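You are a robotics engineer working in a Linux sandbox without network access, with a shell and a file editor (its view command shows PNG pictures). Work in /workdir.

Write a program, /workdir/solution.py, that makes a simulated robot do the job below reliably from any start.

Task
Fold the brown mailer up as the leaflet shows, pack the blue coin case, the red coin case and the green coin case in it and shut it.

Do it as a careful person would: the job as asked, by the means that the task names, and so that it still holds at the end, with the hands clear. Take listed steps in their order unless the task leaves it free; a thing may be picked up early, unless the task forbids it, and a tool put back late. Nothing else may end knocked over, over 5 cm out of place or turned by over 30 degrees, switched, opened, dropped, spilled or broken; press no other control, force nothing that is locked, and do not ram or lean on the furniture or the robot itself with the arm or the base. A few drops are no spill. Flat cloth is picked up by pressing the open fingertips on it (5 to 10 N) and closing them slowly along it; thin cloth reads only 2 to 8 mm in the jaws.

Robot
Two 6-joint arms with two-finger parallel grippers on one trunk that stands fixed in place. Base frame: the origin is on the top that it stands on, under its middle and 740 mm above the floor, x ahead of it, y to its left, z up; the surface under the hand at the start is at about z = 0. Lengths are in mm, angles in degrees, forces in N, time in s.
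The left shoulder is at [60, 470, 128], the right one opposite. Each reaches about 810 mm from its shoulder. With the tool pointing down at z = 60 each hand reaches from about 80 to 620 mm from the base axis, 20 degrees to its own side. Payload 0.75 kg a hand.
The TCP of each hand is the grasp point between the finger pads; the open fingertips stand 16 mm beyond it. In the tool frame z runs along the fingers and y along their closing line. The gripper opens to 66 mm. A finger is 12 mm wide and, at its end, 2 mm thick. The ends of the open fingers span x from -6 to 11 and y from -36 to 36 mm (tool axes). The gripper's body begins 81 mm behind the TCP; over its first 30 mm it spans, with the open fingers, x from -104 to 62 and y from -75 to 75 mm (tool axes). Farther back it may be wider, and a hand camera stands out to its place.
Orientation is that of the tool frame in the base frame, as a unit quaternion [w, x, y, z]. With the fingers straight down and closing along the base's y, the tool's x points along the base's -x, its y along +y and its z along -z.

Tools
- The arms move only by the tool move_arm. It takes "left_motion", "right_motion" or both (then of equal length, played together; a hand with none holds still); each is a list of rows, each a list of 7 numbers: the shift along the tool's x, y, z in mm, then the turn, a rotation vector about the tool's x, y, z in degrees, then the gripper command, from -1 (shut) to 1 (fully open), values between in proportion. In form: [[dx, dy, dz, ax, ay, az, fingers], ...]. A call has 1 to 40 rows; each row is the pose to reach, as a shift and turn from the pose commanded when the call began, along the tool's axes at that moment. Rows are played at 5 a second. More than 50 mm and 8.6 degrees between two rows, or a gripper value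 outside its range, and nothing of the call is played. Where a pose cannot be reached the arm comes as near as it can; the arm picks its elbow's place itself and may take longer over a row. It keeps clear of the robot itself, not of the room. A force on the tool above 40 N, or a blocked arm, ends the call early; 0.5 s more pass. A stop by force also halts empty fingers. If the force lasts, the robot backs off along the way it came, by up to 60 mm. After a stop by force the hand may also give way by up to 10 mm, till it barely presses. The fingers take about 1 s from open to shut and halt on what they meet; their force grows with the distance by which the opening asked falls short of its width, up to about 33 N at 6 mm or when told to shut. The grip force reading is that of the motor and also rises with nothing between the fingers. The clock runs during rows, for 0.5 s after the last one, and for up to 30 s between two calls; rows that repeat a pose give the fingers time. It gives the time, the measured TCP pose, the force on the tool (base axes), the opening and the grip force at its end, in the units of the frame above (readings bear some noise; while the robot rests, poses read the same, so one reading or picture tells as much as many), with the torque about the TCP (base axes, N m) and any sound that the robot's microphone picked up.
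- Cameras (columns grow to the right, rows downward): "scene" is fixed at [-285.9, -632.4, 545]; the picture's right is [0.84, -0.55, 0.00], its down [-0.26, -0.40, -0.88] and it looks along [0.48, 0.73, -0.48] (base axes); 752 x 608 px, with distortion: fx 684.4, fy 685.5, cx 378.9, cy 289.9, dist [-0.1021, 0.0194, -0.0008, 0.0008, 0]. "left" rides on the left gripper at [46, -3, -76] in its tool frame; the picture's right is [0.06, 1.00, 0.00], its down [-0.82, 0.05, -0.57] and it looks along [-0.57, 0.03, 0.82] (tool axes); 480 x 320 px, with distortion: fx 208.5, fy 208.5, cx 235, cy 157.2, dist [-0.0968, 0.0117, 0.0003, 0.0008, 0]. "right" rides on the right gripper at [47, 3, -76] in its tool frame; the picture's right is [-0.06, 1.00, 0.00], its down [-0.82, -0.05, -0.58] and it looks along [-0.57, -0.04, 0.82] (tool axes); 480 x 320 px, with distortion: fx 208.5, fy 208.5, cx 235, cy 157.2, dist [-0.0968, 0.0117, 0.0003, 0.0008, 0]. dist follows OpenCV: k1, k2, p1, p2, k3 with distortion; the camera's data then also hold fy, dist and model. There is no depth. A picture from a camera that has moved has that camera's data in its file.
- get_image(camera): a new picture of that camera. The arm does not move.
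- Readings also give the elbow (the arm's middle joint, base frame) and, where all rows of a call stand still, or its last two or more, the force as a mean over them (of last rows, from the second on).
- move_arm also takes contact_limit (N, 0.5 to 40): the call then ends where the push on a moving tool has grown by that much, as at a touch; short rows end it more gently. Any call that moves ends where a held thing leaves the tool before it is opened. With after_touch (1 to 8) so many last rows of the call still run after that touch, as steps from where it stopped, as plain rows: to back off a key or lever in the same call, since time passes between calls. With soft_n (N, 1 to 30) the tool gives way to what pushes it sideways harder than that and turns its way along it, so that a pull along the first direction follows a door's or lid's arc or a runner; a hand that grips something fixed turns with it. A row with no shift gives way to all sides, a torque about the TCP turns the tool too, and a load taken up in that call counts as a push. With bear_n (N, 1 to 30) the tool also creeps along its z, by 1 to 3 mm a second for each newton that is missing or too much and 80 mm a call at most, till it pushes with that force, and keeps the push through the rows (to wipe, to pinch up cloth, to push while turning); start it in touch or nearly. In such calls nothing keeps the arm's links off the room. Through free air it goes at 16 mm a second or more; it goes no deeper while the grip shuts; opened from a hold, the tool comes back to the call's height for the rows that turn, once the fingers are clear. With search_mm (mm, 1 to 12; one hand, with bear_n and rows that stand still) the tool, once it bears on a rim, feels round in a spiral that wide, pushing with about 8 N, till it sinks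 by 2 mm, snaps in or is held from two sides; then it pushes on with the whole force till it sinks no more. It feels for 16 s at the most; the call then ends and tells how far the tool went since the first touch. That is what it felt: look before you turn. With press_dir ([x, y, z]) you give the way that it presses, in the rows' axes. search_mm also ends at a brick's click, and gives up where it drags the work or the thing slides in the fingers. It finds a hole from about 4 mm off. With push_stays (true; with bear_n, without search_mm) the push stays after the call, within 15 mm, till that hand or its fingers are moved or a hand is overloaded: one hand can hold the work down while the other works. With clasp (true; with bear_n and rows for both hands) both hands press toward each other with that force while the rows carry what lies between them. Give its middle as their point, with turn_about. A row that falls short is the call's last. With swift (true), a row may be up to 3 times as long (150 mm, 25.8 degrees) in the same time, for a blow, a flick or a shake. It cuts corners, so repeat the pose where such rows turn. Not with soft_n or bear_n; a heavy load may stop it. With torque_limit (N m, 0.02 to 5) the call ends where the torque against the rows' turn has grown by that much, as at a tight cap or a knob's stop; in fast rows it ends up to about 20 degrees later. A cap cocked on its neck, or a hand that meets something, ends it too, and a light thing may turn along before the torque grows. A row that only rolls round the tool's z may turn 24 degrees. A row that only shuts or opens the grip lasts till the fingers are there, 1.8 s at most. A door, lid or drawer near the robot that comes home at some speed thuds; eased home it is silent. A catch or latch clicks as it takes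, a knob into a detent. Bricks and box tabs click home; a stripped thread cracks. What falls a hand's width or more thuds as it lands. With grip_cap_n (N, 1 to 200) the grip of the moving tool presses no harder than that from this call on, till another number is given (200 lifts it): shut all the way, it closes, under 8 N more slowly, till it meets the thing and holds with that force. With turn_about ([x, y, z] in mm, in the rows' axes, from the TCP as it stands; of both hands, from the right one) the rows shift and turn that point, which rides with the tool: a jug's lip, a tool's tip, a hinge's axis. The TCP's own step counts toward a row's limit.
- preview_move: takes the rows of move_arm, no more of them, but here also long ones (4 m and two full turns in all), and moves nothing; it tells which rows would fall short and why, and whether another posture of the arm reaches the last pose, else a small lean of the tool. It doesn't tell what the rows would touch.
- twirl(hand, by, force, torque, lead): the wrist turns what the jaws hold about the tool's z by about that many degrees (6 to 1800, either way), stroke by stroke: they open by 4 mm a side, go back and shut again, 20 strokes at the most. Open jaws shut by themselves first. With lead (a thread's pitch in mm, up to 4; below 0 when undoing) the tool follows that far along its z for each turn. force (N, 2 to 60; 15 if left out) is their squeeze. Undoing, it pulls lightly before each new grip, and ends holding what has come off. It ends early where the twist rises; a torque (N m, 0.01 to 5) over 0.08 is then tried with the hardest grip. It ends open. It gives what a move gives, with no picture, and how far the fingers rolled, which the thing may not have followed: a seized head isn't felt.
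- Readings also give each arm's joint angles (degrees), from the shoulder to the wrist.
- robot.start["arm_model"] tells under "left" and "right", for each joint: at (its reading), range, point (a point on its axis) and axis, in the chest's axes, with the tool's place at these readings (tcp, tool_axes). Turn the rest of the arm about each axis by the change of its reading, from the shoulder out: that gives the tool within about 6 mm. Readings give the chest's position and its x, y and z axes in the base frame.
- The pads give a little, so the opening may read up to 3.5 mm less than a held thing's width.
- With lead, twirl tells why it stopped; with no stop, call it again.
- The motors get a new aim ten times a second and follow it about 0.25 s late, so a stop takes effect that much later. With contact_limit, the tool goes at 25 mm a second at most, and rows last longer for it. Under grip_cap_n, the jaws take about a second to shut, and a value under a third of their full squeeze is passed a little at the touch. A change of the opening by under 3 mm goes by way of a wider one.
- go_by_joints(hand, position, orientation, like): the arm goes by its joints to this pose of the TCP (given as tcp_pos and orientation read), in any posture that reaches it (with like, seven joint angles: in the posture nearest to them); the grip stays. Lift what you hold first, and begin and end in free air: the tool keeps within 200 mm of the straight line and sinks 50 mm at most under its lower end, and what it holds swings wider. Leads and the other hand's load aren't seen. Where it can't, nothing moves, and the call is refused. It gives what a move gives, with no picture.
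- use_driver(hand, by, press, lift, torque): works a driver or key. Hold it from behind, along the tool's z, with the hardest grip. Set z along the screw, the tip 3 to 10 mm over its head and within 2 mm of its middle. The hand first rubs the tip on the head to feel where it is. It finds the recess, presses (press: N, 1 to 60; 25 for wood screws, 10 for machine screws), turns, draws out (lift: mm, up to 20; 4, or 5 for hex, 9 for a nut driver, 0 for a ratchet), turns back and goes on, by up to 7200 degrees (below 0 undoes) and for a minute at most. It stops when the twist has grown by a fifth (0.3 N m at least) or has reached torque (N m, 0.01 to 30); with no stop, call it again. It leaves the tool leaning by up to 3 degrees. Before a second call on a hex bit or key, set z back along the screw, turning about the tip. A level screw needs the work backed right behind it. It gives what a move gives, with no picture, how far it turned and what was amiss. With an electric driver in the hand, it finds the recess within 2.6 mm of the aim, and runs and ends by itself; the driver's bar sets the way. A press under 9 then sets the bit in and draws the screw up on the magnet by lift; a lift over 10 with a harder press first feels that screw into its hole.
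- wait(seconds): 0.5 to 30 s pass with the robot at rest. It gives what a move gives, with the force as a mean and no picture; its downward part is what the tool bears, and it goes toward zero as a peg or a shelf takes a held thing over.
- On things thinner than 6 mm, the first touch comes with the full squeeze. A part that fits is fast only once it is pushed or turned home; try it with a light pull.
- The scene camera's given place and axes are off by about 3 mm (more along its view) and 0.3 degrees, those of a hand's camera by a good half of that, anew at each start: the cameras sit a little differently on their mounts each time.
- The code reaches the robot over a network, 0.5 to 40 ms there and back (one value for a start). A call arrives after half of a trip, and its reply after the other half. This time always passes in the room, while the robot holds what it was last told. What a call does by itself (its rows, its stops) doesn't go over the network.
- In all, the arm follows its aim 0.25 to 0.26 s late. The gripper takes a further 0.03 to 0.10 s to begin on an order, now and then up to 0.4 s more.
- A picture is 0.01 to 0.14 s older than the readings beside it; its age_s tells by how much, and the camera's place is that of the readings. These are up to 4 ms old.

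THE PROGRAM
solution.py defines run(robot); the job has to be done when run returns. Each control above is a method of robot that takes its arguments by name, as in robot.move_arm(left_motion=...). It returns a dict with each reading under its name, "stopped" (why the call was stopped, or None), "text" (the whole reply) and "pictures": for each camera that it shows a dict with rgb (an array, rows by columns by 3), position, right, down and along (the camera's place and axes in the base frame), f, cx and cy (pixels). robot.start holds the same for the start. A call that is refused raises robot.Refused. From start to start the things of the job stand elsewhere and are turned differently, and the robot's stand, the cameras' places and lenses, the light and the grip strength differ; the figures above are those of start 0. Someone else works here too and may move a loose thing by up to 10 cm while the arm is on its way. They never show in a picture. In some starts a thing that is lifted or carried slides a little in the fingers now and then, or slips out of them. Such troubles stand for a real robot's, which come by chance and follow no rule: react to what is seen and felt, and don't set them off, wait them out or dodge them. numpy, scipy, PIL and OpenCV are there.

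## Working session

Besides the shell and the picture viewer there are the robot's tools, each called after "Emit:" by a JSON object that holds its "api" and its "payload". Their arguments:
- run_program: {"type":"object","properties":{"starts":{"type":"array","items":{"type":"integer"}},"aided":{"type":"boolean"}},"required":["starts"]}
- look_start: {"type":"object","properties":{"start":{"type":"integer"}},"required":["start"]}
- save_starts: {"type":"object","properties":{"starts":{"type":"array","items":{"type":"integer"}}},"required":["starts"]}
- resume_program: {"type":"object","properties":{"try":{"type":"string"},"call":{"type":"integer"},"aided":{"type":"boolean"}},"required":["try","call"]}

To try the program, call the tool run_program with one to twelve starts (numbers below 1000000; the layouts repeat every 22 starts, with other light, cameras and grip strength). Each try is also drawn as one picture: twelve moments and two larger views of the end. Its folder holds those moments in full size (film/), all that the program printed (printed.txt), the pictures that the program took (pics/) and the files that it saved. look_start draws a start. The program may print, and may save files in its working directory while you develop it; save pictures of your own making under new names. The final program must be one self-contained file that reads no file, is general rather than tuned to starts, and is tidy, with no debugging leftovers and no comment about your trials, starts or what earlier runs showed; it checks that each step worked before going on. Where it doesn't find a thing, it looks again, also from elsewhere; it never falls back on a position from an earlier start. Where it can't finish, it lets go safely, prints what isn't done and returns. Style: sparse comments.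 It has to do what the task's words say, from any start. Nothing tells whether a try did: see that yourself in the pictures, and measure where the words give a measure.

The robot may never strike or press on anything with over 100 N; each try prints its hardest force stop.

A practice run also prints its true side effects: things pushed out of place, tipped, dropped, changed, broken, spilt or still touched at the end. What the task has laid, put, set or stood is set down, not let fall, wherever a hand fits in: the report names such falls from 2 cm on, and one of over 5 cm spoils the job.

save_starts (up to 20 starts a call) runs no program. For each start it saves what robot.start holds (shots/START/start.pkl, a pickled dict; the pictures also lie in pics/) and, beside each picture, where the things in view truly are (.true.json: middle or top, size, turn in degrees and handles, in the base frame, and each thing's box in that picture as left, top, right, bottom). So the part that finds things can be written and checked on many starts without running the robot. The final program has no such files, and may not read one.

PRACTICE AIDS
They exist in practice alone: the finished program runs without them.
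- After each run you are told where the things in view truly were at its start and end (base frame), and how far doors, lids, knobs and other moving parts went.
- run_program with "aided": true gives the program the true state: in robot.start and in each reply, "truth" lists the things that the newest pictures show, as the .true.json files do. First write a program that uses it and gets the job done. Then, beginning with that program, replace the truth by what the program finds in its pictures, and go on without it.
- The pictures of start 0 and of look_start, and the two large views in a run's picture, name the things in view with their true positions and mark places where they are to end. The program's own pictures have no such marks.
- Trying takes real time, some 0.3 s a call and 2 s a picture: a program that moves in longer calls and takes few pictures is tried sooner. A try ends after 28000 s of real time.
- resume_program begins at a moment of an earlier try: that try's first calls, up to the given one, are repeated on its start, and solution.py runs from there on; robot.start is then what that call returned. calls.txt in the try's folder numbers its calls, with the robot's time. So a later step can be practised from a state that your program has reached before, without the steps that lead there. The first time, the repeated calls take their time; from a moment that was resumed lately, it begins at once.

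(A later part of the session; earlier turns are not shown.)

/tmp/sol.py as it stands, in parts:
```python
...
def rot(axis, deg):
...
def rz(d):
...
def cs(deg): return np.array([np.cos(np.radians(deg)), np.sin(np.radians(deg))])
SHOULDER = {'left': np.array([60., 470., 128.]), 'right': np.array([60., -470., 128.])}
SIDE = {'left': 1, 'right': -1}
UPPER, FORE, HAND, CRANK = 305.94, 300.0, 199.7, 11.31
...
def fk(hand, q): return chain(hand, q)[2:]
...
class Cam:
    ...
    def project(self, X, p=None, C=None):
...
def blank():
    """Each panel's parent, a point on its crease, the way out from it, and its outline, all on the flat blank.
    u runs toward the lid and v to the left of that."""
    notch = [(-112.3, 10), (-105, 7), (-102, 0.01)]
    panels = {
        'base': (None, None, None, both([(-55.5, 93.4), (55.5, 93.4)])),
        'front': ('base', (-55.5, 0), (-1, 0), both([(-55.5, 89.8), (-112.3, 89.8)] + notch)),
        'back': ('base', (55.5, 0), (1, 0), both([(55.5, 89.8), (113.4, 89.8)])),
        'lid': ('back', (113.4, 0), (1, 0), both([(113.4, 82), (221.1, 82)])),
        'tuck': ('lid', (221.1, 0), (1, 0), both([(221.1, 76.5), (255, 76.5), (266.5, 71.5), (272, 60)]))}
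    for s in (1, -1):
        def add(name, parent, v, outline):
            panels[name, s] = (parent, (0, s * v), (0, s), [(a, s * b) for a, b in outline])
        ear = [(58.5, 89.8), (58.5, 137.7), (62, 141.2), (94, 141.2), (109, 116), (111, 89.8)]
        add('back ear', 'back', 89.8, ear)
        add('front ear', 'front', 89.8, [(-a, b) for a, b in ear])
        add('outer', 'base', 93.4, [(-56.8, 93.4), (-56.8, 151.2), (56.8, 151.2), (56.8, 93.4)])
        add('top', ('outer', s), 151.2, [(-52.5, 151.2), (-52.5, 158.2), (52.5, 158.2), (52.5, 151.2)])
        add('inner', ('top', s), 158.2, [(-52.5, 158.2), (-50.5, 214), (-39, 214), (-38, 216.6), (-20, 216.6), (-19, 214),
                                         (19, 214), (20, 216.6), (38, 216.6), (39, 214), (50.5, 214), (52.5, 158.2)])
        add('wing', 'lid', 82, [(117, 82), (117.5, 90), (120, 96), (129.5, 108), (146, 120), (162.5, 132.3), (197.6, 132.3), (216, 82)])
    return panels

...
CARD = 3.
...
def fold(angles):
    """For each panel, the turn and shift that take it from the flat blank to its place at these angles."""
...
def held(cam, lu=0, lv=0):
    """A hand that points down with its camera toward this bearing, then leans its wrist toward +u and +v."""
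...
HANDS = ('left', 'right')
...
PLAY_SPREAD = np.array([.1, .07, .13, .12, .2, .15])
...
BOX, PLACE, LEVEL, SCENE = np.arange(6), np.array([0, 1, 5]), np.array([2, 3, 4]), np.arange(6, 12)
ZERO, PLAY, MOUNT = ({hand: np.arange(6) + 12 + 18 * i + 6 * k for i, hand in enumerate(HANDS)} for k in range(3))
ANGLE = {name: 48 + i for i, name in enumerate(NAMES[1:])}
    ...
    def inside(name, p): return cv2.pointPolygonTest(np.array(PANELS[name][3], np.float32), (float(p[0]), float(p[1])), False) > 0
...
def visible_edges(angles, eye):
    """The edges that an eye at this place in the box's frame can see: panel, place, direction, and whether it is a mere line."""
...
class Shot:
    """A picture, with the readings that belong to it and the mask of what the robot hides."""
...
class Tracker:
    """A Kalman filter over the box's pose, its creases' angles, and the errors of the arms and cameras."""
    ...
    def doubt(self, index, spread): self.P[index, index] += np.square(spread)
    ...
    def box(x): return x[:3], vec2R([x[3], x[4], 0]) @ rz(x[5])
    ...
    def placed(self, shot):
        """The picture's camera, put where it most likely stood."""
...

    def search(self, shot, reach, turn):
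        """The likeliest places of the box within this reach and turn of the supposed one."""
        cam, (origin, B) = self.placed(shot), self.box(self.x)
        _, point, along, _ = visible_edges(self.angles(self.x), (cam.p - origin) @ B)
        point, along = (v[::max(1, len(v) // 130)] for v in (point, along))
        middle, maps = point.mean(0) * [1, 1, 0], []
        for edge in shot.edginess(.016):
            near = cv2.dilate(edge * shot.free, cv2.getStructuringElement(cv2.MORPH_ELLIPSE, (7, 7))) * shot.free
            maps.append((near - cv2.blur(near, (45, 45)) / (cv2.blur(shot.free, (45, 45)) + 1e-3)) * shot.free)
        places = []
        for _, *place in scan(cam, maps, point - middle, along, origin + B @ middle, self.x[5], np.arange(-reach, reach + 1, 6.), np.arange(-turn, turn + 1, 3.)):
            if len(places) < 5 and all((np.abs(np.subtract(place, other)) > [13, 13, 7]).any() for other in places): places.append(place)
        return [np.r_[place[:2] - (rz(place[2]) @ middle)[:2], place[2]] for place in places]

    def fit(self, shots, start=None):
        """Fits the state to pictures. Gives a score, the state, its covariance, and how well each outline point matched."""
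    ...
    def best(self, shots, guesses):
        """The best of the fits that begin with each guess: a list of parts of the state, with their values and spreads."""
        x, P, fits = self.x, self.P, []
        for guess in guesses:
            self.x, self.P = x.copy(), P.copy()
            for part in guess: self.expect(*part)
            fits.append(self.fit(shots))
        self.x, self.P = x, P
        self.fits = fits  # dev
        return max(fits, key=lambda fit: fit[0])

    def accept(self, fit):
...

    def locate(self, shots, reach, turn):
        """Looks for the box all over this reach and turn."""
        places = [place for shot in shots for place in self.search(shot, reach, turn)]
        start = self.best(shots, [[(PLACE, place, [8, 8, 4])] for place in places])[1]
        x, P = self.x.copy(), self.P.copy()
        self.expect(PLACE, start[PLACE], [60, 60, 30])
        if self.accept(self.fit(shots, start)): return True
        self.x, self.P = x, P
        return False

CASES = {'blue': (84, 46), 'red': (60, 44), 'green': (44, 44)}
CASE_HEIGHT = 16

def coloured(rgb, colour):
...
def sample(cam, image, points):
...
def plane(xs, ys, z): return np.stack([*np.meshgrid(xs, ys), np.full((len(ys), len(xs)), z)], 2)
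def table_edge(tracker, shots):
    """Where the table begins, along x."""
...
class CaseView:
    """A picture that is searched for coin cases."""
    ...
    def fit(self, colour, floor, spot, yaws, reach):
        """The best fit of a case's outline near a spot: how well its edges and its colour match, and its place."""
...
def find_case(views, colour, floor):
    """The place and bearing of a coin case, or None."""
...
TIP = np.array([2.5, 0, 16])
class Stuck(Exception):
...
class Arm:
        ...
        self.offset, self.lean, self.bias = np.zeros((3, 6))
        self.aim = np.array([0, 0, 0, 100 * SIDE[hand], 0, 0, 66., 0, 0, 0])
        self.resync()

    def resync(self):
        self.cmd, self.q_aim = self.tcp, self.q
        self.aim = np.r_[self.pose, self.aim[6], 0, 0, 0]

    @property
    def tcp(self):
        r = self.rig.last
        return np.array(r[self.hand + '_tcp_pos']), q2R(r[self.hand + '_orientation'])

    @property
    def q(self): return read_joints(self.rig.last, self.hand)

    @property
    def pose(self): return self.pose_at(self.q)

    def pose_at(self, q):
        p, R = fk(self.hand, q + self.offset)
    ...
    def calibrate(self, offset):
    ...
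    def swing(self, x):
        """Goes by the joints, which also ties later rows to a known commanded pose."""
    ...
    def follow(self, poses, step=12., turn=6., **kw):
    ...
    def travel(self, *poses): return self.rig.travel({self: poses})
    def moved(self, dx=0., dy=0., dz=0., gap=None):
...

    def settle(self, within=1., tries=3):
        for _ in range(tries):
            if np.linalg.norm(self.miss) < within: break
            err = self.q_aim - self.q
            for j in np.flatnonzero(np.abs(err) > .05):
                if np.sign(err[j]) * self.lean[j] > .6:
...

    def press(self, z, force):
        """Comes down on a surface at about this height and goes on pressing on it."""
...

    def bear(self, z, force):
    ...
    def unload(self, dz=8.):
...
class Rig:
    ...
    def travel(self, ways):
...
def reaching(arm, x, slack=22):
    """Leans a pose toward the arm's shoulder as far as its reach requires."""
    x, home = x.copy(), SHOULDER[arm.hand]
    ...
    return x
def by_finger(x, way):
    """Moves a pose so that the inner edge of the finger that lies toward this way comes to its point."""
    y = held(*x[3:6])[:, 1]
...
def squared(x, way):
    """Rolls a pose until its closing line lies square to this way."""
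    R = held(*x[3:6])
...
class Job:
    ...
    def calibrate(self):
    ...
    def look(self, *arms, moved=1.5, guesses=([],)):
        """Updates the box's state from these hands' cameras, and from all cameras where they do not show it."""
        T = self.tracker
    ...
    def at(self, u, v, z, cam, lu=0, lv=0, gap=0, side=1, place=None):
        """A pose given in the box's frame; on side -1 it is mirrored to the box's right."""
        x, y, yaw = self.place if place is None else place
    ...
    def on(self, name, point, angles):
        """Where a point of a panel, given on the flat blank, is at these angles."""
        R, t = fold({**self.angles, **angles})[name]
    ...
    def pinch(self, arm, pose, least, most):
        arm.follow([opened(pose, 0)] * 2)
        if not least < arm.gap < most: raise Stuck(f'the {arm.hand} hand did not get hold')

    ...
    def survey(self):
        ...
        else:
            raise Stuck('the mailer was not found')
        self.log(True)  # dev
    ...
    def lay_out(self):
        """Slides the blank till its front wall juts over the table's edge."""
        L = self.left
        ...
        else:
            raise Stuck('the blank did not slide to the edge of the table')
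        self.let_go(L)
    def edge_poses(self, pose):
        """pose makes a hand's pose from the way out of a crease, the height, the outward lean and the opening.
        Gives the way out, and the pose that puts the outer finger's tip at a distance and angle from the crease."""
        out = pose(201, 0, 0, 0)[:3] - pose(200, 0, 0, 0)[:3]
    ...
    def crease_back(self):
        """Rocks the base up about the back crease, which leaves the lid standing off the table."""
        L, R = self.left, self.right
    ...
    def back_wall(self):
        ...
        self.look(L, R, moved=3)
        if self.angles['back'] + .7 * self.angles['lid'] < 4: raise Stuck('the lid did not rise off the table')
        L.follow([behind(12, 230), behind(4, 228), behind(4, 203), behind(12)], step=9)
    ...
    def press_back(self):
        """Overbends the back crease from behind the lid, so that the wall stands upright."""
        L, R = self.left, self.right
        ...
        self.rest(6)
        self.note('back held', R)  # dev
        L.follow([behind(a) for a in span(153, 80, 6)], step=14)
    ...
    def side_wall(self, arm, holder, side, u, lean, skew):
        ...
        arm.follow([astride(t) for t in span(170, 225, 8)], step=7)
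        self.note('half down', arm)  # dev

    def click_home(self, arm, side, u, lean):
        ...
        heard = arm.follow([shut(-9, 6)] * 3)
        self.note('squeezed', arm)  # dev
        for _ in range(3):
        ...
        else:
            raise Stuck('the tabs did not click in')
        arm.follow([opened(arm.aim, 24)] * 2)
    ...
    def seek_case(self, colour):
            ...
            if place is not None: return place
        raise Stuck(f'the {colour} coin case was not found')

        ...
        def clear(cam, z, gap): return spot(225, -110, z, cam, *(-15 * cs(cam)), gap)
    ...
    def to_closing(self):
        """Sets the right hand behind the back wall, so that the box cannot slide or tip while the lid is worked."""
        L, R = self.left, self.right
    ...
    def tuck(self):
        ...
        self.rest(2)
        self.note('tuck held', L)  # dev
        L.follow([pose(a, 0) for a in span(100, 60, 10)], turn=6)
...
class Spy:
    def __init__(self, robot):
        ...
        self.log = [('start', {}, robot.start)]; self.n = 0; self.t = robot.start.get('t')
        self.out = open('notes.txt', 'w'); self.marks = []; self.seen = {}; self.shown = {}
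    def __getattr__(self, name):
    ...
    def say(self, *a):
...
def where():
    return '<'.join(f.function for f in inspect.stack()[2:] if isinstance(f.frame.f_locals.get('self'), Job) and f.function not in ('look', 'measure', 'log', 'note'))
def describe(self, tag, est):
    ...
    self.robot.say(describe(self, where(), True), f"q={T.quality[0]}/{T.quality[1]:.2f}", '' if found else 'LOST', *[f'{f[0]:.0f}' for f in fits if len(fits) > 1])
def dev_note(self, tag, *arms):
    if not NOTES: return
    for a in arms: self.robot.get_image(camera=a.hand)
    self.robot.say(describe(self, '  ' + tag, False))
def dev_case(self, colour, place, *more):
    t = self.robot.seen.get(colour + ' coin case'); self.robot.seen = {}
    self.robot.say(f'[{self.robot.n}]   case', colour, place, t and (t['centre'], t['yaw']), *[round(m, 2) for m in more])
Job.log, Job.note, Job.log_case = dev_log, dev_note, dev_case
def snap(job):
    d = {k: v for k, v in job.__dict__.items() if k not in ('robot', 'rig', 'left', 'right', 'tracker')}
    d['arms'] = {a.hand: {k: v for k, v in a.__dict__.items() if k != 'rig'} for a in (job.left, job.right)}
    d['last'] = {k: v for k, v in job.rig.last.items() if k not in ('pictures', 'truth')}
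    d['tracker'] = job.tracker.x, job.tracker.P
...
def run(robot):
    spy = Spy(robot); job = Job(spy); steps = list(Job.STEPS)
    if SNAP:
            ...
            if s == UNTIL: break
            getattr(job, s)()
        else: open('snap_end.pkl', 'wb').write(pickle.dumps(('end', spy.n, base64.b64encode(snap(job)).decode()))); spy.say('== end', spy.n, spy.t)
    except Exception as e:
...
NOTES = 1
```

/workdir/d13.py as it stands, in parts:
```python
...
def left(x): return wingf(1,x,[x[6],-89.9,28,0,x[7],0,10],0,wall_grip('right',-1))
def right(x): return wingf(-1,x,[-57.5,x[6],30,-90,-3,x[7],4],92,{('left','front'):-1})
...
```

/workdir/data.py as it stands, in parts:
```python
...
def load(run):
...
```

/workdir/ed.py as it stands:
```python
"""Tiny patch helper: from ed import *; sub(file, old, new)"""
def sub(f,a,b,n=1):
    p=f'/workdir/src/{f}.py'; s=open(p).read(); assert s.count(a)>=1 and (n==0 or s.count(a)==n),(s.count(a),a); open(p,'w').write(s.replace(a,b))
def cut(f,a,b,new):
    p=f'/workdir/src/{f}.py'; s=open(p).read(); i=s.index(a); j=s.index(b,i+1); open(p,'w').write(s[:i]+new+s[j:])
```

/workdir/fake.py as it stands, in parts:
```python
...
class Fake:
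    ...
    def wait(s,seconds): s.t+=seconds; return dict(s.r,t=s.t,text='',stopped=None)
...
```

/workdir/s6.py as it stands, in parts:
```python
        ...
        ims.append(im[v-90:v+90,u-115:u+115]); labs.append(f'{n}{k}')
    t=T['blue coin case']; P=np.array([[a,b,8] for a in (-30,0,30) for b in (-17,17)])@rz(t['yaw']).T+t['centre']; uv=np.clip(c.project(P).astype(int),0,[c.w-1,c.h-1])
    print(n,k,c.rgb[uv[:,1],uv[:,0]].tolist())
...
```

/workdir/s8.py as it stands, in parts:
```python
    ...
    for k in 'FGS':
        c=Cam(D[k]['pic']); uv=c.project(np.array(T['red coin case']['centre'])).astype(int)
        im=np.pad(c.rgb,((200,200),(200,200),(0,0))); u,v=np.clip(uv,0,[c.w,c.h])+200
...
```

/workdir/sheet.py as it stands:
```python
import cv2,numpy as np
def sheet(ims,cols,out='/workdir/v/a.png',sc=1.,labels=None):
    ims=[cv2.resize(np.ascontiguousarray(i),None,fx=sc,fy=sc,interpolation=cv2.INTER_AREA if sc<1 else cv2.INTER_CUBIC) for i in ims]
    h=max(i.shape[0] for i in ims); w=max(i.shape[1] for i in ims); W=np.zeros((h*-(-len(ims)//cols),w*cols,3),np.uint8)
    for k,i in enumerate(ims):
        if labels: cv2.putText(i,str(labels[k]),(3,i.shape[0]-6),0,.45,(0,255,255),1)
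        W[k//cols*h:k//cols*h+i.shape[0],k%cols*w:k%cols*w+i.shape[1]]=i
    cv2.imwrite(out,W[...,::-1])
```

View /workdir/v/a.png

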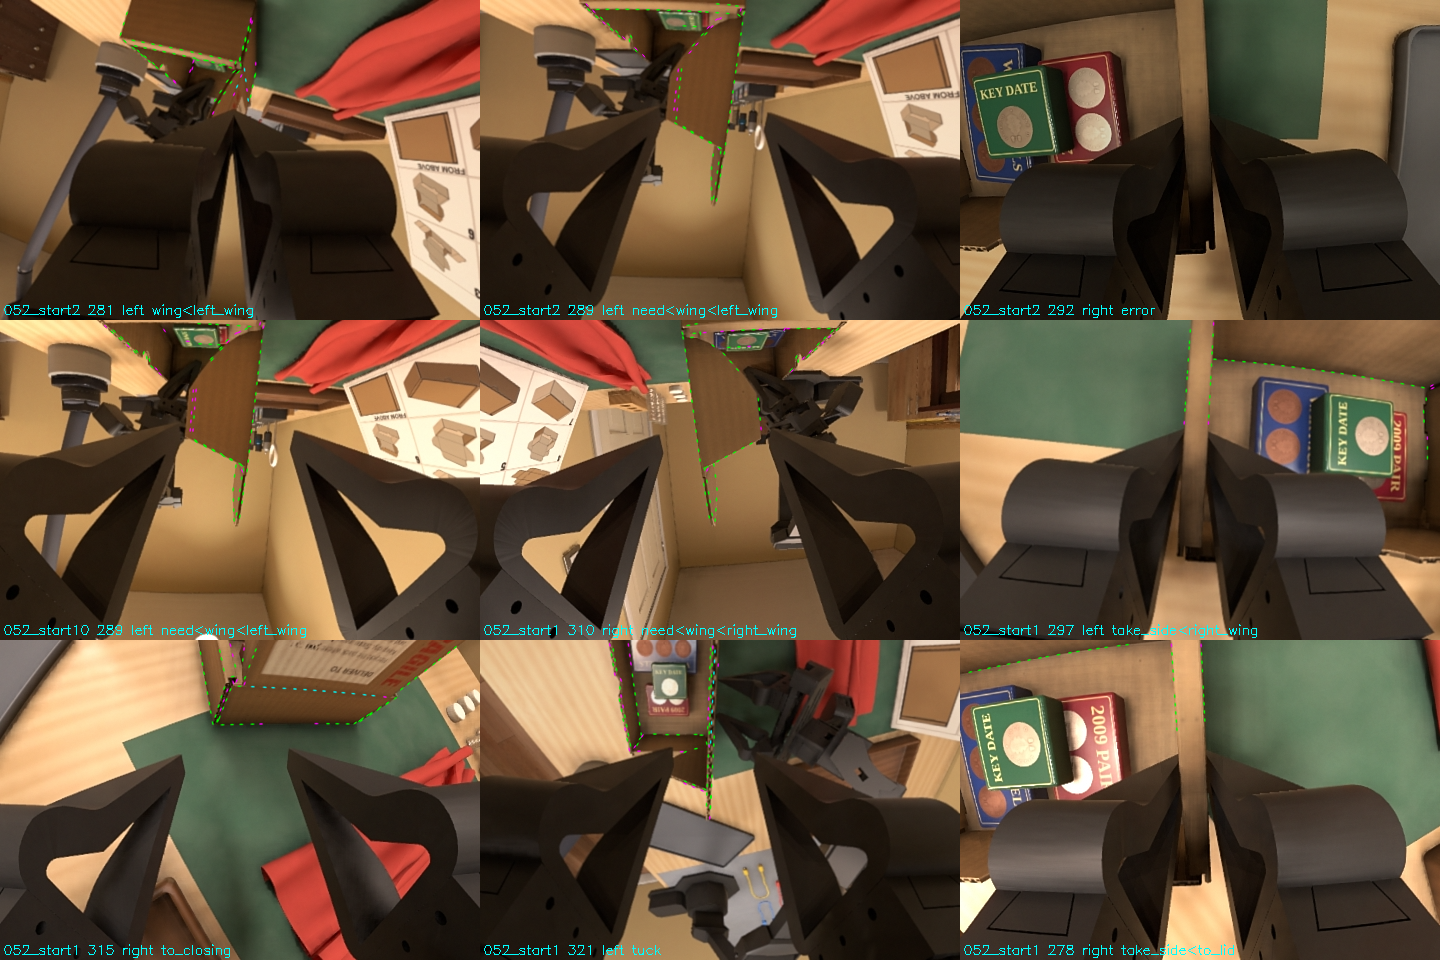

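```bash
cd /workdir && sed -n 325,348p src/job.py; cat tv.py | head -30; cat > t8.py <<'E'
from tv import *
import glob
ims=[];labs=[]
for run in ('052_start1','052_start2','052_start8','052_start10'):
    d='runs/'+run; log=pickle.load(open(d+'/log.pkl','rb')); marks=pickle.load(open(d+'/marks.pkl','rb'))
    k=0
    for n,tag,x,est in marks:
        if 'over box' in tag:
            colour=('blue','red','green')[k]; k+=1
            name,kw,r=log[n]; last=[l[2] for l in log[:n] if l[0]!='get_image'][-1]
            s=Shot('right',r['pictures']['right'],last); T=Tracker(); T.x=x.copy()
            p,R=fk('right',s.q+x[ZERO['right']]); tip=p+R@TIP
            v=CaseView(s,T.placed(s)); yaw=x[5]
            e,tint,place=v.fit(colour,tip[2]-3,tip[:2],[yaw],16)
            t={t['name']:t for t in r['truth']}; c=t[colour+' coin case']; m=t['brown mailer']
            gauge=x[:2]-m['centre'][:2]; B=rz(yaw)[:2,:2]
            print(run,colour,round(e,2),round(tint,2),'est off',(B.T@(place[:2]-tip[:2])).round(1),round(place[2]-yaw),'true off',(B.T@(c['centre'][:2]+gauge-tip[:2])).round(1),c['centre'][2]-8-(tip[2]-3).round(),c['tilt'])
            im=s.cam.rgb.copy(); h=np.array(CASES[colour])/2
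            uv=v.cam.project(np.array([[a*h[0],b*h[1],13] for a,b in ((1,1),(1,-1),(-1,-1),(-1,1))])@rz(place[2]).T+[*place[:2],tip[2]])
            cv2.polylines(im,[np.int32(uv)],True,(0,255,255),1); ims.append(cv2.resize(im,None,fx=.7,fy=.7)); labs.append(run[4:]+colour)
sheet(ims,3,labels=labs)
E
python3 t8.py
```

```text
            self.look(arm)
            arm.follow([pose(start, 38, 13)] + [pose(a) for a in span(start + 8, 162, 10)], step=11)
            self.rest(3)
            self.note(name + ' held', arm)  # dev
            if back and side < 0: self.expect(7, {'back': self.angles['back'] - 10})
            arm.follow([pose(a) for a in span(162, 75, 10)], step=12)
            arm.travel(pose(60, 85), *[] if back else [self.at(-10, 200, 75, .8 * cams[0], -4, 45, 60, side)])
        self.fold_till(push, (name, side), 65, 88, arm)

    def right_back(self, arm, side):
        """Folding an ear leans the back wall out; this stands it up again by that ear."""
        def pose(angle, gap):
            return self.at(*self.on(('back ear', 1), [55.5 + 26, 89.8 + 33, 1.5], {'back': angle, ('back ear', 1): 88}), 0, 17 - .55 * angle, 3, gap, side)
        now = self.angles['back']
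        arm.travel(reaching(arm, backed(pose(now, 36), 45)))
        arm.follow([pose(now, 36)], step=12)
        self.pinch(arm, arm.aim, .7, 5)
        arm.follow([loaded(pose(a, 0), [0, 0, -4]) for a in span(now, 91, 4)], step=5, turn=4)
        self.note('ear down', arm)  # dev
        arm.follow([pose(89, 30), pose(89, 30)])
        arm.travel(backed(arm.aim, 55))
        self.expect(4, {'back': 83})
        self.look(arm)

"""Offline helpers for the tracker."""
import time,sys,pickle
for f in 'kin cam box par eye find'.split(): exec(open(f'/workdir/src/{f}.py').read())
from data import *
from sheet import sheet
np.set_printoptions(precision=1,suppress=True,linewidth=200)
def truth_state(d,T):
    b=d['box']; x=T.x
    x[:6]=[*b['centre'][:2],0,0,0,(b['yaw']+270)%360-180]
    for n,i in ANGLE.items(): x[i]=d['angles'].get(n,0)
    return x
def overlay(T,shot,x,share=None,col=(0,255,0),im=None,sc=1):
    im=cv2.resize(shot.cam.rgb,None,fx=sc,fy=sc,interpolation=cv2.INTER_CUBIC) if im is None else im
    uv,along,line,width,J=T.edges(shot,x)
    if len(uv)<1: return im
    at,worth=shot.peaks(uv,along,line,width,6); ok=((np.abs(at)<np.hypot(1.2,.7*width)[:,None])*worth).max(1)>.3
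    for p,a,o,l in zip(uv,along,ok,line):
        p=(p+.5)*sc-.5
        cv2.line(im,tuple(np.int32((p-a*1.5*sc)*16)),tuple(np.int32((p+a*1.5*sc)*16)),((0,255,255) if l else col) if o else (255,0,255),1,cv2.LINE_AA,4)
    return im
def masked(shot,sc=1):
    im=shot.cam.rgb.copy(); e=cv2.morphologyEx(shot.free.astype(np.uint8),cv2.MORPH_GRADIENT,np.ones((2,2)))>0; im[e]=(60,90,255)
    return cv2.resize(im,None,fx=sc,fy=sc,interpolation=cv2.INTER_CUBIC)Traceback (most recent call last):
  File "/workdir/t8.py", line 12, in <module>
    p,R=fk('right',s.q+x[ZERO['right']]); tip=p+R@TIP
                                                  ^^^
NameError: name 'TIP' is not defined
```

View /workdir/v/a.png

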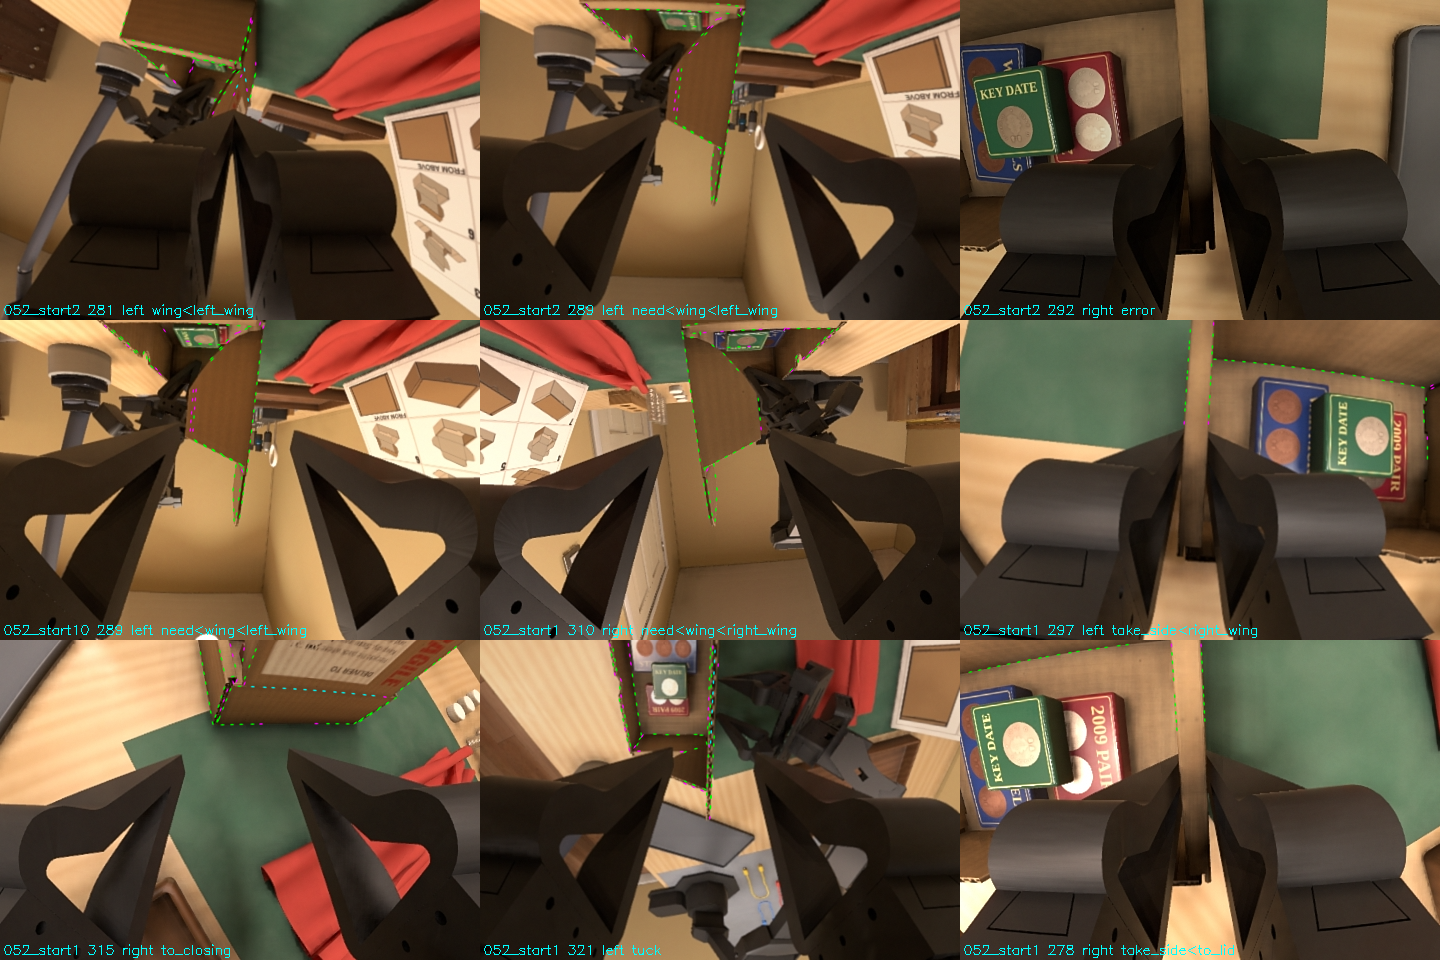

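```bash
cd /workdir && sed -i "s/'kin cam box par eye find'/'kin cam box par eye find arm'/" tv.py && python3 t8.py
```

```text
052_start1 blue 0.81 0.38 est off [-5.   0.7] 1 true off [-7.6 -0.6] 2.0 0
052_start1 red 0.8 0.31 est off [-4.5  6.1] 0 true off [-6.  -0.4] 2.0 1
052_start1 green 0.77 0.35 est off [0.6 0.9] 0 true off [0.  0.5] 1.0 0
052_start2 blue 0.83 0.38 est off [1.3 1.9] -7 true off [1.3 0.7] 1.0 1
052_start2 red 0.79 0.28 est off [-0.1  1.1] 2 true off [-1.4  1. ] 1.0 2
052_start2 green 0.75 0.42 est off [ 0.7 -0.2] 0 true off [-1.   1.7] 1.0 0
052_start8 blue 0.79 0.27 est off [-3.   1.2] 0 true off [-3.3 -0.5] 0.0 0
052_start8 red 0.76 0.28 est off [-1.2  1.1] -1 true off [-0.9 -1.1] 1.0 1
052_start8 green 0.67 0.28 est off [-2.9 -1.1] -1 true off [-3.4 -0.8] -1.0 0
052_start10 blue 0.83 0.3 est off [-3.6  0.3] 0 true off [-1.5  0.6] 2.0 1
052_start10 red 0.78 0.28 est off [-0.2  0.4] 1 true off [0.1 0.1] 2.0 1
052_start10 green 0.75 0.34 est off [-1.6  0.8] 0 true off [-0.7  0.7] 2.0 0
```

```bash
cd /workdir && cp -r src src_v3 && cat > src/job.py <<'E'

def knots(x, table):
    table = np.array(table, float)
    return [np.interp(x, table[:, 0], column) for column in table[:, 1:].T]

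def span(a, b, step): return np.linspace(a, b, int(np.ceil(abs(b - a) / step)) + 1)

def spot(x, y, z, cam, lu, lv, gap=66): return np.array([x, y, z, cam, lu, lv, gap, 0, 0, 0], float)

def raised(x, by): return np.r_[x[:2], x[2] + by, x[3:]]

def backed(x, by): return np.r_[x[:3] - held(*x[3:6])[:, 2] * by, x[3:]]

def opened(x, gap): return np.r_[x[:6], gap, x[7:]]

def loaded(x, force): return np.r_[x[:7], force]

def reaching(arm, x, slack=22):
    """Leans a pose toward the arm's shoulder as far as its reach requires."""
    x, home = x.copy(), SHOULDER[arm.hand]
    way = (home - x[:3])[:2] / np.linalg.norm((home - x[:3])[:2])
    while np.linalg.norm(backed(x, HAND + 16)[:3] - home) > UPPER + FORE - slack and np.hypot(*x[4:6]) < 50:
        x[4:6] += way
    return x

def by_finger(x, way):
    """Moves a pose so that the inner edge of the finger that lies toward this way comes to its point."""
    y = held(*x[3:6])[:, 1]
    return np.r_[x[:3] - y * np.sign(y @ way) * x[6] / 2, x[3:]]

def squared(x, way):
    """Rolls a pose until its closing line lies square to this way."""
    R = held(*x[3:6])
    return x + np.eye(len(x))[3] * np.degrees(np.arctan(-(R[:, 1] @ way) / (R[:, 0] @ way)))

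PARK = {'left': spot(40, 265, 250, 60, -5, -5), 'right': spot(240, -110, 150, -60, 0, -15)}
# Where the box stands for each stage: inward from the table's edge, y, and its bearing.
STATIONS = {'back wall': (122, 197, 21), 'right back ear': (217, 193, 39), 'right wall': (211, 171, 49), 'left wall': (178, 154, 64),
            'packing': (213, 128, 61), 'wings': (291, 150, 3), 'lid': (267, 127, -20)}

class Job:
    def __init__(self, robot):
        self.robot, self.rig, self.tracker = robot, Rig(robot), Tracker()
        self.left, self.right = self.rig.left, self.rig.right
        self.tracker.x[PLACE] = 90, 200, 0
        self.table_edge, self.creases, self.least = None, {}, 0
        self.inside, self.case_route, self.clicks = {}, [], {1: 0, -1: 0}

    @property
    def place(self): return self.tracker.x[PLACE]

    @property
    def angles(self): return self.tracker.angles(self.tracker.x)

    def at(self, u, v, z, cam, lu=0, lv=0, gap=0, side=1, place=None):
        """A pose given in the box's frame; on side -1 it is mirrored to the box's right."""
        x, y, yaw = self.place if place is None else place
        B = rz(yaw)
        return np.r_[B @ [u, side * v, z] + [x, y, 0], side * cam + yaw, B[:2, :2] @ [lu, side * lv], gap, 0, 0, 0]

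    def way(self, u, v, z=0): return rz(self.place[2]) @ [u, v, z]

    def on(self, name, point, angles):
        """Where a point of a panel, given on the flat blank, is at these angles."""
        R, t = fold({**self.angles, **angles})[name]
        return R @ point + t

    # Looking

    def shoot(self, name): return Shot(name, self.robot.get_image(camera=name)['pictures'][name], self.rig.last)

    def view(self, name):
        for hand in HANDS: self.tracker.expect(PLAY[hand], 0, PLAY_SPREAD)
        shot = self.shoot(name)
        return shot, self.tracker.placed(shot)

    def expect(self, spread, angles):
        for name, value in angles.items(): self.tracker.expect(ANGLE[name], value, spread)

    def loosen(self, moved):
        T = self.tracker
        T.doubt(PLACE, [moved, moved, moved / 2])
        T.expect(LEVEL, 0, [.7, .5, .5])
        for index in ANGLE.values(): T.doubt(index, .3 if abs(T.x[index]) < 3 else 1.2)
        for hand in HANDS: T.expect(PLAY[hand], 0, PLAY_SPREAD)

    def look(self, *arms, moved=1.5, guesses=([],)):
        """Updates the box's state from these hands' cameras, and from all cameras where they do not show it."""
        T, before = self.tracker, self.place
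        self.loosen(moved)
        shots = [self.shoot(arm.hand) for arm in arms]
        found = T.accept(T.best(shots, guesses))
        if not found:
            self.robot.say('      weak', T.quality)  # dev
            shots += [self.shoot(name) for name in (*HANDS, 'scene') if all(shot.name != name for shot in shots)]
            found = any(T.accept(T.best([shot], guesses)) for shot in shots[len(arms):]) or T.locate(shots, 110, 30, guesses)
        for arm in self.left, self.right: arm.calibrate(T.x[ZERO[arm.hand]])
        self.log(found)  # dev
        if not found: raise Stuck('the mailer is out of sight')
        if np.hypot(*(self.place - before)[:2]) > 15 + 4 * moved: raise Stuck('the mailer has shifted')
        return shots[0]

    def find_box(self):
        L, T = self.left, self.tracker
        x, y, yaw = self.place
        for dx, dy, *rest in (0, 40, 250, 90, 0, -20), (40, 20, 260, 30, -18, 0), (60, -100, 260, 90, 0, -5):
            L.travel(reaching(L, spot(x + dx, min(y + dy, 260), *rest)))
            self.loosen(0)
            T.x[PLACE] = *L.aim[:2] - [0, 40], yaw
            shot = self.shoot('left')
            if T.locate([shot], 130, 60, self.guesses()):
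                self.log(True)  # dev
                return shot
        T.x[PLACE] = x, y, yaw
        raise Stuck('the mailer was not found')

    def begin(self, least, creases):
        """Notes the angles at which these creases should come to rest. Tells whether the first is still short of the least."""
        self.least, self.creases = least, creases
        return self.angles[next(iter(creases))] < least

    def guesses(self):
        """The creases in hand may be folded, half folded or flat."""
        return [[(ANGLE[name], share * angle, max(6, spread * angle)) for name, angle in self.creases.items()]
                for share, spread in ((1, 0), (.5, .2), (0, 0))[:3 if self.creases else 1]]

    def check(self, *arms):
        self.look(*arms, guesses=self.guesses())
        if self.begin(self.least, self.creases): raise Stuck('the crease is not folded far enough')

    # Holding and moving the box

    def rest(self, seconds): self.rig.last = self.robot.wait(seconds=seconds)

    def hold(self, arm, pose, *via, force=20.):
        arm.travel(*via, raised(pose, 5))
        arm.press(pose[2], force)

    def let_go(self, arm):
        if arm.bearing: arm.follow([arm.unload()], step=6)

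    def pinch(self, arm, pose, least, most):
        arm.follow([opened(pose, 0)] * 2)
        if not least < arm.gap < most: raise Stuck(f'the {arm.hand} hand did not get hold')

    def station(self, name): return np.add(STATIONS[name], [self.table_edge, 0, 0])

    def astray(self, name, by=30):
        off = self.station(name) - self.place
        return np.hypot(*off[:2]) + 2 * abs(off[2]) > by

    def carry(self, arm, name, force=10, bow=0):
        """Carries the box that this hand has pinched to a station, and holds it down there."""
        start, goal, hand = self.place, self.station(name), arm.aim.copy()
        def carried(t):
            place = start + (goal - start) * t + [0, bow * np.sin(np.pi * t), 0]
            B = rz(place[2] - start[2])[:2, :2]
            return spot(*place[:2] + B @ (hand[:2] - start[:2]), hand[2] + 2, hand[3] + place[2] - start[2], *B @ hand[4:6], 0)
        if self.astray(name, 15):
            arm.follow([carried(t) for t in np.linspace(0, 1, 9)], step=10, turn=4)
            self.tracker.x[PLACE] = goal
            self.tracker.doubt(PLACE, [2.5, 2.5, 1])
        arm.follow([loaded(np.r_[arm.aim[:2], hand[2], arm.aim[3:]], [0, 0, -force])])

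    def take_side(self, arm, *via):
        """Pinches the finished side wall on this hand's side and holds the box down by it."""
        if arm.bearing: return
        u, lean, z = (-8, -36, 37) if arm is self.left else (-13, -21, 28)
        def pose(): return self.at(u, 89.9, z, 0, lean, 0, 36, SIDE[arm.hand])
        arm.travel(*via, backed(pose(), 52))
        self.look(arm)
        arm.follow([pose()], step=14)
        self.pinch(arm, arm.aim, 5, 13)
        arm.follow([loaded(np.r_[arm.aim[:2], arm.pose[2], arm.aim[3:]], [0, 0, -10])])
        self.look(arm, moved=2)

    def let_wall_go(self, arm):
        if not arm.bearing: return
        arm.follow([loaded(arm.aim, [0, 0, 0]), loaded(opened(arm.aim, 34), [0, 0, 0])])
        arm.travel(backed(arm.aim, 55))

    # The flat blank

    def survey(self):
        """Finds the blank and the table's edge; the views of the blank also calibrate the arms."""
        L, R = self.left, self.right
        R.swing(PARK['right'])
        L.swing(spot(90, 240, 250, 90, 0, -20))
        shots = [self.find_box()]
        L.travel(spot(130, 200, 200, 10, -18, 5))
        shots.append(self.look(L, moved=.5))
        L.travel(spot(230, 330, 260, 60, 0, 0))
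        R.travel(spot(230, -60, 200, 10, -10, -15), spot(200, 110, 170, 10, -12, -28))
        shots.append(self.look(R, moved=.5))
        R.travel(spot(220, 60, 190, -60, 0, -20), spot(170, 110, 170, -160, 20, -25))
        self.look(R, moved=.5)
        R.travel(spot(240, -110, 150, -150, 5, -25))
        self.table_edge = table_edge(self.tracker, shots)
        self.robot.say('      edge', self.table_edge, self.tracker.x[ZERO['left']], self.tracker.x[ZERO['right']])  # dev

    def free_of_cloth(self):
        """Where the cloth lies on the tuck, holds it down and draws the blank out from under it."""
        L, R = self.left, self.right
        L.travel(spot(self.place[0] + 35, 200, 220, 165, 12, 0))
        cam = self.tracker.placed(self.look(L))
        rim = np.array([(255, -84), (272, -77), *[(279, v) for v in range(-60, 61, 10)], (272, 77), (255, 84)])
        red = sample(cam, coloured(cam.rgb, 'red'), np.array([[self.at(u, v, 2, 0)[:3] for u, v in rim]]))[0] > .5
        if red.any():
            v = min(np.clip(rim[red, 1].mean(), -45, 45), max(-75, 240 - self.at(286, 0, 0, 0)[1]))
            cloth = self.at(286, v, 2, 180, -3, 0, 66)
            grip = reaching(R, spot(self.place[0] + 85, min(self.place[1] - 15, 210), CARD, -95, -8, -15, 0))
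            self.hold(L, cloth, raised(cloth, 130), raised(cloth, 35), force=8)
            self.hold(R, grip, backed(grip, 110) - [40, 90, *[0] * 8], backed(grip, 60), force=26)
            start, move = R.pose[:2], np.array([self.table_edge + 80 - self.place[0], np.clip(195 - self.place[1], 0, 25)])
            for _ in range(3):
                rest = start + move - R.pose[:2]
                if rest[0] > -8: break
                R.follow([reaching(R, np.r_[R.moved(*rest)[:4], 5, R.aim[5:]])], step=19)
            R.follow([np.r_[R.pose[:2], R.aim[2:]]])
            self.tracker.x[:2] += R.pose[:2] - start
            self.tracker.doubt(PLACE, [6, 10, 7])
            L.follow([L.moved(dx=45)], step=12)
            self.let_go(L)
            L.travel(L.moved(dz=90))
        self.push_cloth_back()
        if R.bearing:
            self.let_go(R)
            R.travel(backed(R.aim, 50), spot(240, -110, 150, -150, 5, -25))

    def push_cloth_back(self):
        """Pushes back any part of the cloth that reaches into the room that the folding needs."""
        L, limit = self.left, self.table_edge + 420
        grid = plane(np.arange(250, limit + 12, 3.), np.arange(20, 380, 3.), 3)
        for _ in range(5):
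            L.travel(spot(305, 200, 200, 180, 5, 0))
            _, cam = self.view('left')
            red = grid[cv2.erode(np.uint8(sample(cam, coloured(cam.rgb, 'red'), grid) > .5), np.ones((5, 5))) > 0]
            self.robot.say(f'[{self.robot.n}]   cloth', len(red), red[np.argmin(red[:, 0])] if len(red) else '')  # dev
            if not len(red) or red[:, 0].min() > limit: return
            nearest = red[np.argmin(red[:, 0])]
            x, y, _ = red[np.linalg.norm(red - nearest, axis=1) < 22].mean(0)
            press = reaching(L, spot(x, y, 2, 180, -3, 0, 14))
            self.hold(L, press, raised(press, 50), force=8)
            L.follow([reaching(L, L.moved(dx=limit + 42 - x))], step=12)
            self.let_go(L)
            L.travel(L.moved(dz=60))

    def lay_out(self):
        """Slides the blank till its front wall juts over the table's edge. Gives where along it a finger can get under."""
        L = self.left
        def hook(): return 27 * np.sign(self.place[2] - 8)
        def off(): return np.array([self.table_edge - 26 - self.at(-112, hook(), 0, 0)[0], 205 + max(self.place[2], 0) - self.place[1]])
        def press(z, gap): return self.at(20, np.clip(225 - self.place[1], -45, 10), z, 0, -8, 8, gap)
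        L.travel(self.at(130, 0, 150, 70, -15, 0, 66), press(110, 66))
        self.look(L, moved=6)
        if (np.abs(off()) < [6, 10]).all(): return hook()
        self.hold(L, press(CARD, 0), force=24)
        for _ in range(6):
            move, start = off(), L.pose[:2]
            if (np.abs(move) < [5, 10]).all():
                self.let_go(L)
                return hook()
            L.follow([L.moved(*(move * 1.1 + 3 * move / np.linalg.norm(move)))], step=16)
            self.tracker.x[:2] += L.pose[:2] - start
            self.look(L, moved=3 + .08 * np.linalg.norm(move))
        raise Stuck('the blank did not slide to the edge of the table')

    # Front and back wall

    @staticmethod
    def edge_poses(pose):
        """pose makes a hand's pose from the way out of a crease, the height, the outward lean and the opening.
        Gives the way out, and the pose that puts the outer finger's tip at a distance and angle from the crease."""
        out = pose(201, 0, 0, 0)[:3] - pose(200, 0, 0, 0)[:3]
        def arc(r, angle, lean, gap):
            c, s = cs(angle)
            return by_finger(pose(r * c + 1.2 * s, 1.5 + r * s - 1.2 * c, lean, gap), out)
        return out, arc

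    def front_wall(self):
        L, R = self.left, self.right
        if not self.begin(65, {'front': 83}): return
        hook, start = self.lay_out(), max(16, self.angles['front'] - 10)
        def pose(a, z, lean, gap): return self.at(-55.5 - a, hook, z, 90, -lean, 0, gap)
        out, arc = self.edge_poses(pose)
        def below(inward): return by_finger(pose(56.5 - inward, -14, 50, 50), out)
        def behind(angle): return arc(43.5, angle, *knots(angle, [(16, 42, 50), (30, 36, 50), (70, 30, 34), (90, 30, 26)]))
        flat = self.angles['front'] < 20
        L.travel(*[] if flat else [L.moved(dz=70)], self.at(-40, -10, 60 if flat else 90, 45, -20, 0, 50), raised(below(-16), 45) if flat else backed(behind(start), 50))
        base = self.at(22, -32, CARD, -170 - self.place[2], *(rz(-self.place[2])[:2, :2] @ [25, -33]))
        self.hold(R, base, backed(base, 150), backed(base, 45))
        self.look(R, L, moved=3)
        if flat: L.follow([below(-16), below(12), arc(43.5, 0, 50, 50), behind(start)], step=9)
        self.note('begun', L)  # dev
        L.follow([behind(a) for a in span(start, 148, 6)], step=7)
        self.rest(6)
        self.note('front held', L)  # dev
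        L.follow([behind(a) for a in span(148, 81, 8)], step=10)
        L.travel(self.at(-70, -10, 85, 90, -15, 0, 34))
        self.expect(3, {('front ear', 1): -3, ('front ear', -1): -3})
        self.check(L, R)
        self.let_go(R)
        R.travel(backed(R.aim, 50), spot(215, 20, 90, -150, 10, -32, 0))

    def to_back_station(self):
        L, front = self.left, self.angles['front']
        def grip(): return self.at(self.on('front', [-84, 0, 1.5], {})[0] + 2, 45, 30, 90, 0, 0, 34)
        L.travel(raised(grip(), 42))
        self.look(L)
        L.follow([grip()], step=14)
        self.pinch(L, L.aim, .7, 5)
        self.expect(2, {'front': 89})
        self.carry(L, 'back wall', 0, 22)
        self.look(L)
        self.expect(3, {'front': front})

    def crease_back(self):
        """Rocks the base up about the back crease, which leaves the lid standing off the table."""
        L, R = self.left, self.right
        hold = (-160, 8, -41)
        self.hold(R, self.at(84, -58, CARD, *hold), self.at(90, -95, 45, *hold))
        hand, crease = L.aim.copy(), self.at(55.5, 0, 0, 0)[:3]
        def tilted(a): return np.r_[crease + rot(self.way(0, 1), a) @ (hand[:3] - crease), hand[3], hand[4:6] + self.way(.6 * a, 0)[:2], hand[6:]]
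        L.follow([tilted(a) for a in span(0, 30, 4)], step=12)
        self.note('top', R)  # dev
        L.follow([tilted(a) for a in span(30, 8, 4)], step=14)
        self.let_go(R)
        R.travel(self.at(40, -165, 60, *hold))
        L.follow([tilted(a) for a in span(8, 0, 4)], step=14)
        self.expect(3, {'back': 7})

    def let_front_go(self):
        L = self.left
        L.follow([opened(L.aim, 25)])
        L.travel(raised(L.aim, 55))

    def hold_flap(self):
        """Holds the blank down by its right flap, which springs up from the table."""
        R, hold = self.right, (-180, 8, -36)
        if R.bearing: return
        pose = self.at(-5, -150, CARD, *hold)
        R.travel(self.at(10, -160, 55, *hold), raised(pose, 22))
        R.follow([pose], step=6)
        R.bear(CARD, 20)

    def back_wall(self):
        L, R = self.left, self.right
        if not self.begin(60, {'back': 80}): return
        self.to_back_station()
        if self.angles['back'] < 12: self.crease_back()
        self.let_front_go()
        def pose(a, z, lean, gap): return self.at(55.5 + a, np.interp(a, [-150, 100], [0, -35]), z, 90, lean, np.interp(a, [-100, 200], [18, -6]), gap)
        _, arc = self.edge_poses(pose)
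        def behind(a, r=None):
            reach, lean, gap = knots(a, [(30, 200, 38, 50), (70, 200, 30, 34), (90, 200, 25, 26), (150, 203, -10, 26)])
            return arc(r or reach, a, lean, gap)
        def rise(): return self.angles['back'] + .7 * self.angles['lid']
        up = max(0, rise() - 12)
        L.travel(*[self.at(0, 20, 250, 90, 0, 0, 30)] * bool(up), self.at(110, 20, 135 + 2.5 * up, 90, 0, 0, 30), arc(230, 20 + up, 25, 50))
        self.hold_flap()
        self.look(L, R, moved=3)
        if rise() < 4: raise Stuck('the lid did not rise off the table')
        L.follow([behind(12 + up, 230), behind(4 + up, 228), behind(4 + up, 203), behind(12 + up)], step=9)
        self.note('under', L)  # dev
        L.follow([behind(a) for a in span(12 + up, 45 + up, 5)], step=14)
        self.note('lid rising', L)  # dev
        L.follow([behind(a) for a in span(45 + up, 153, 5)], step=18)
        self.rest(6)
        L.follow([behind(a) for a in span(153, 82, 5)], step=25)
        L.travel(L.moved(dz=40))
        self.expect(3, {'lid': 9, 'tuck': 1.5, ('back ear', 1): -2, ('back ear', -1): -2})
        self.check(L, R)

    def press_back(self):
        """Overbends the back crease from behind the lid, so that the wall stands upright."""
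        L, R = self.left, self.right
        self.begin(79, {'back': 87})
        if self.astray('back wall') and not R.bearing:
            self.to_back_station()
            self.let_front_go()
            L.travel(self.at(-30, 20, 250, 90, 0, 0, 0))
        self.hold_flap()
        def behind(angle, off=1, force=0.):
            c, s = cs(angle)
            x = self.at(*self.on('lid', [145, -15, -off], {'back': angle}), 90, max(136 - angle, -8), 0, 0)
            return loaded(x, force * self.way(-s, 0, c))
        L.travel(self.at(130, -15, 235, 90, 25, 0, 0), behind(self.angles['back'], 45))
        self.look(L, R)
        now = self.angles['back']
        L.follow([behind(now)] + [behind(a, force=2.5) for a in span(now + 10, 153, 6)], step=12)
        self.rest(6)
        self.note('back held', R)  # dev
        L.follow([behind(a) for a in span(153, 80, 6)], step=14)
        L.travel(behind(80, 45), self.at(130, -15, 235, 90, 25, 0, 0))
        self.expect(3, {'front': 80, ('back ear', 1): -10, ('back ear', -1): -10})
        self.check(L, R)
        self.let_go(R)
        R.travel(self.at(10, -190, 60, -180, 8, -36), self.at(10, -190, 100, -180, 8, -36), spot(280, -20, 110, -150, 10, -32, 0))
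        L.travel(self.at(100, 30, 250, 90, 10, 0, 34))

    # Ears and side walls

    def hold_front(self):
        L, R = self.left, self.right
        if L.bearing: return
        R.swing(self.at(60, 230, 110, 60, -5, 48, 0, -1, place=self.station('right back ear')))
        L.travel(self.at(-10, 50, 250, 90, 0, 0, 34), self.at(-70, 60, 170, 90, -10, 10, 34))
        L.swing(self.at(-62, 60, 130, -90, -6, 25, 50))
        self.look(L, moved=3)
        def pose(u): return self.at(u, 54, 30, -90, -1.5, 29, 50)
        L.travel(raised(pose(-62.5), 50))
        L.follow([pose(-62.5)], step=14)
        self.pinch(L, pose(-56.5), .7, 5)
        self.expect(2, {'front': 87})

    def hold_for_right_side(self):
        L, R = self.left, self.right
        if L.bearing and not self.astray('right wall', 20): return
        self.hold_front()
        R.travel(self.at(0, 175, 80, 40, -15, 35, 30, -1, place=self.station('right back ear')))
        self.carry(L, 'right wall')
        self.look(R)

    def hold_for_left_side(self):
        L, R = self.left, self.right
        if R.bearing: return
        self.let_wall_go(L)
        L.travel(self.at(-40, 130, 110, -45, -15, 30, 34), self.at(-10, 190, 100, 0, -10, 35, 0))
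        self.take_side(R)
        self.carry(R, 'left wall')

    def ear(self, arm, name, side, cams):
        back = name == 'back ear'
        leans = np.c_[(0, 90, 162), cams, [(-8, 53), (-25, 35), (-36, 9)] if back else [(-9, 38), (-16, 37), (6, 31)]]
        def pose(angle, r=38, off=5):
            tip = self.on((name, 1), [78 if back else -84, 89.8 + r, -off], {(name, 1): angle})
            return self.at(*tip, *knots(angle, leans), 0, side)
        start = max(self.angles[name, side] - 15, min(self.angles[name, side], -8))
        arm.travel(*[] if back else [self.at(-20, 165, 85, .7 * cams[0], -15, 30, 0, side)], pose(start, 85, 13))
        self.look(arm)
        arm.follow([pose(start, 38, 13)] + [pose(a) for a in span(start + 8, 162, 10)], step=11)
        self.rest(3)
        self.note(name + ' held', arm)  # dev
        if back and side < 0: self.expect(7, {'back': self.angles['back'] - 10})
        arm.follow([pose(a) for a in span(162, 75, 10)], step=12)
        arm.travel(pose(60, 85), *[] if back else [self.at(-10, 200, 75, .8 * cams[0], -4, 45, 60, side)])
        self.check(arm)

    def right_back_ear(self):
        if not self.begin(65, {('back ear', -1): 88}): return
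        self.hold_front()
        self.carry(self.left, 'right back ear')
        self.ear(self.right, 'back ear', -1, (60, 28, 2))

    def straighten_back(self):
        """Folding the first ear leans the back wall out; this stands it up again by that ear."""
        R = self.right
        self.begin(79, {'back': 84})
        self.hold_for_right_side()
        def pose(angle, gap):
            return self.at(*self.on(('back ear', 1), [55.5 + 26, 89.8 + 33, 1.5], {'back': angle, ('back ear', 1): 88}), 0, 17 - .55 * angle, 3, gap, -1)
        now = self.angles['back']
        if now > 85: return
        R.travel(reaching(R, backed(pose(now, 36), 45)))
        R.follow([pose(now, 36)], step=12)
        self.pinch(R, R.aim, .7, 5)
        R.follow([loaded(pose(a, 0), [0, 0, -4]) for a in span(now, 91, 4)], step=5, turn=4)
        self.note('ear down', R)  # dev
        R.follow([pose(89, 30), pose(89, 30)])
        R.travel(backed(R.aim, 55))
        self.check(R)

    def right_front_ear(self):
        if not self.begin(65, {('front ear', -1): 88}): return
        self.hold_for_right_side()
        self.ear(self.right, 'front ear', -1, (55, 65, 75))

    def left_back_ear(self):
        if not self.begin(65, {('back ear', 1): 88}): return
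        self.hold_for_left_side()
        self.left.travel(self.at(40, 205, 80, 4, -8, 48, 0))
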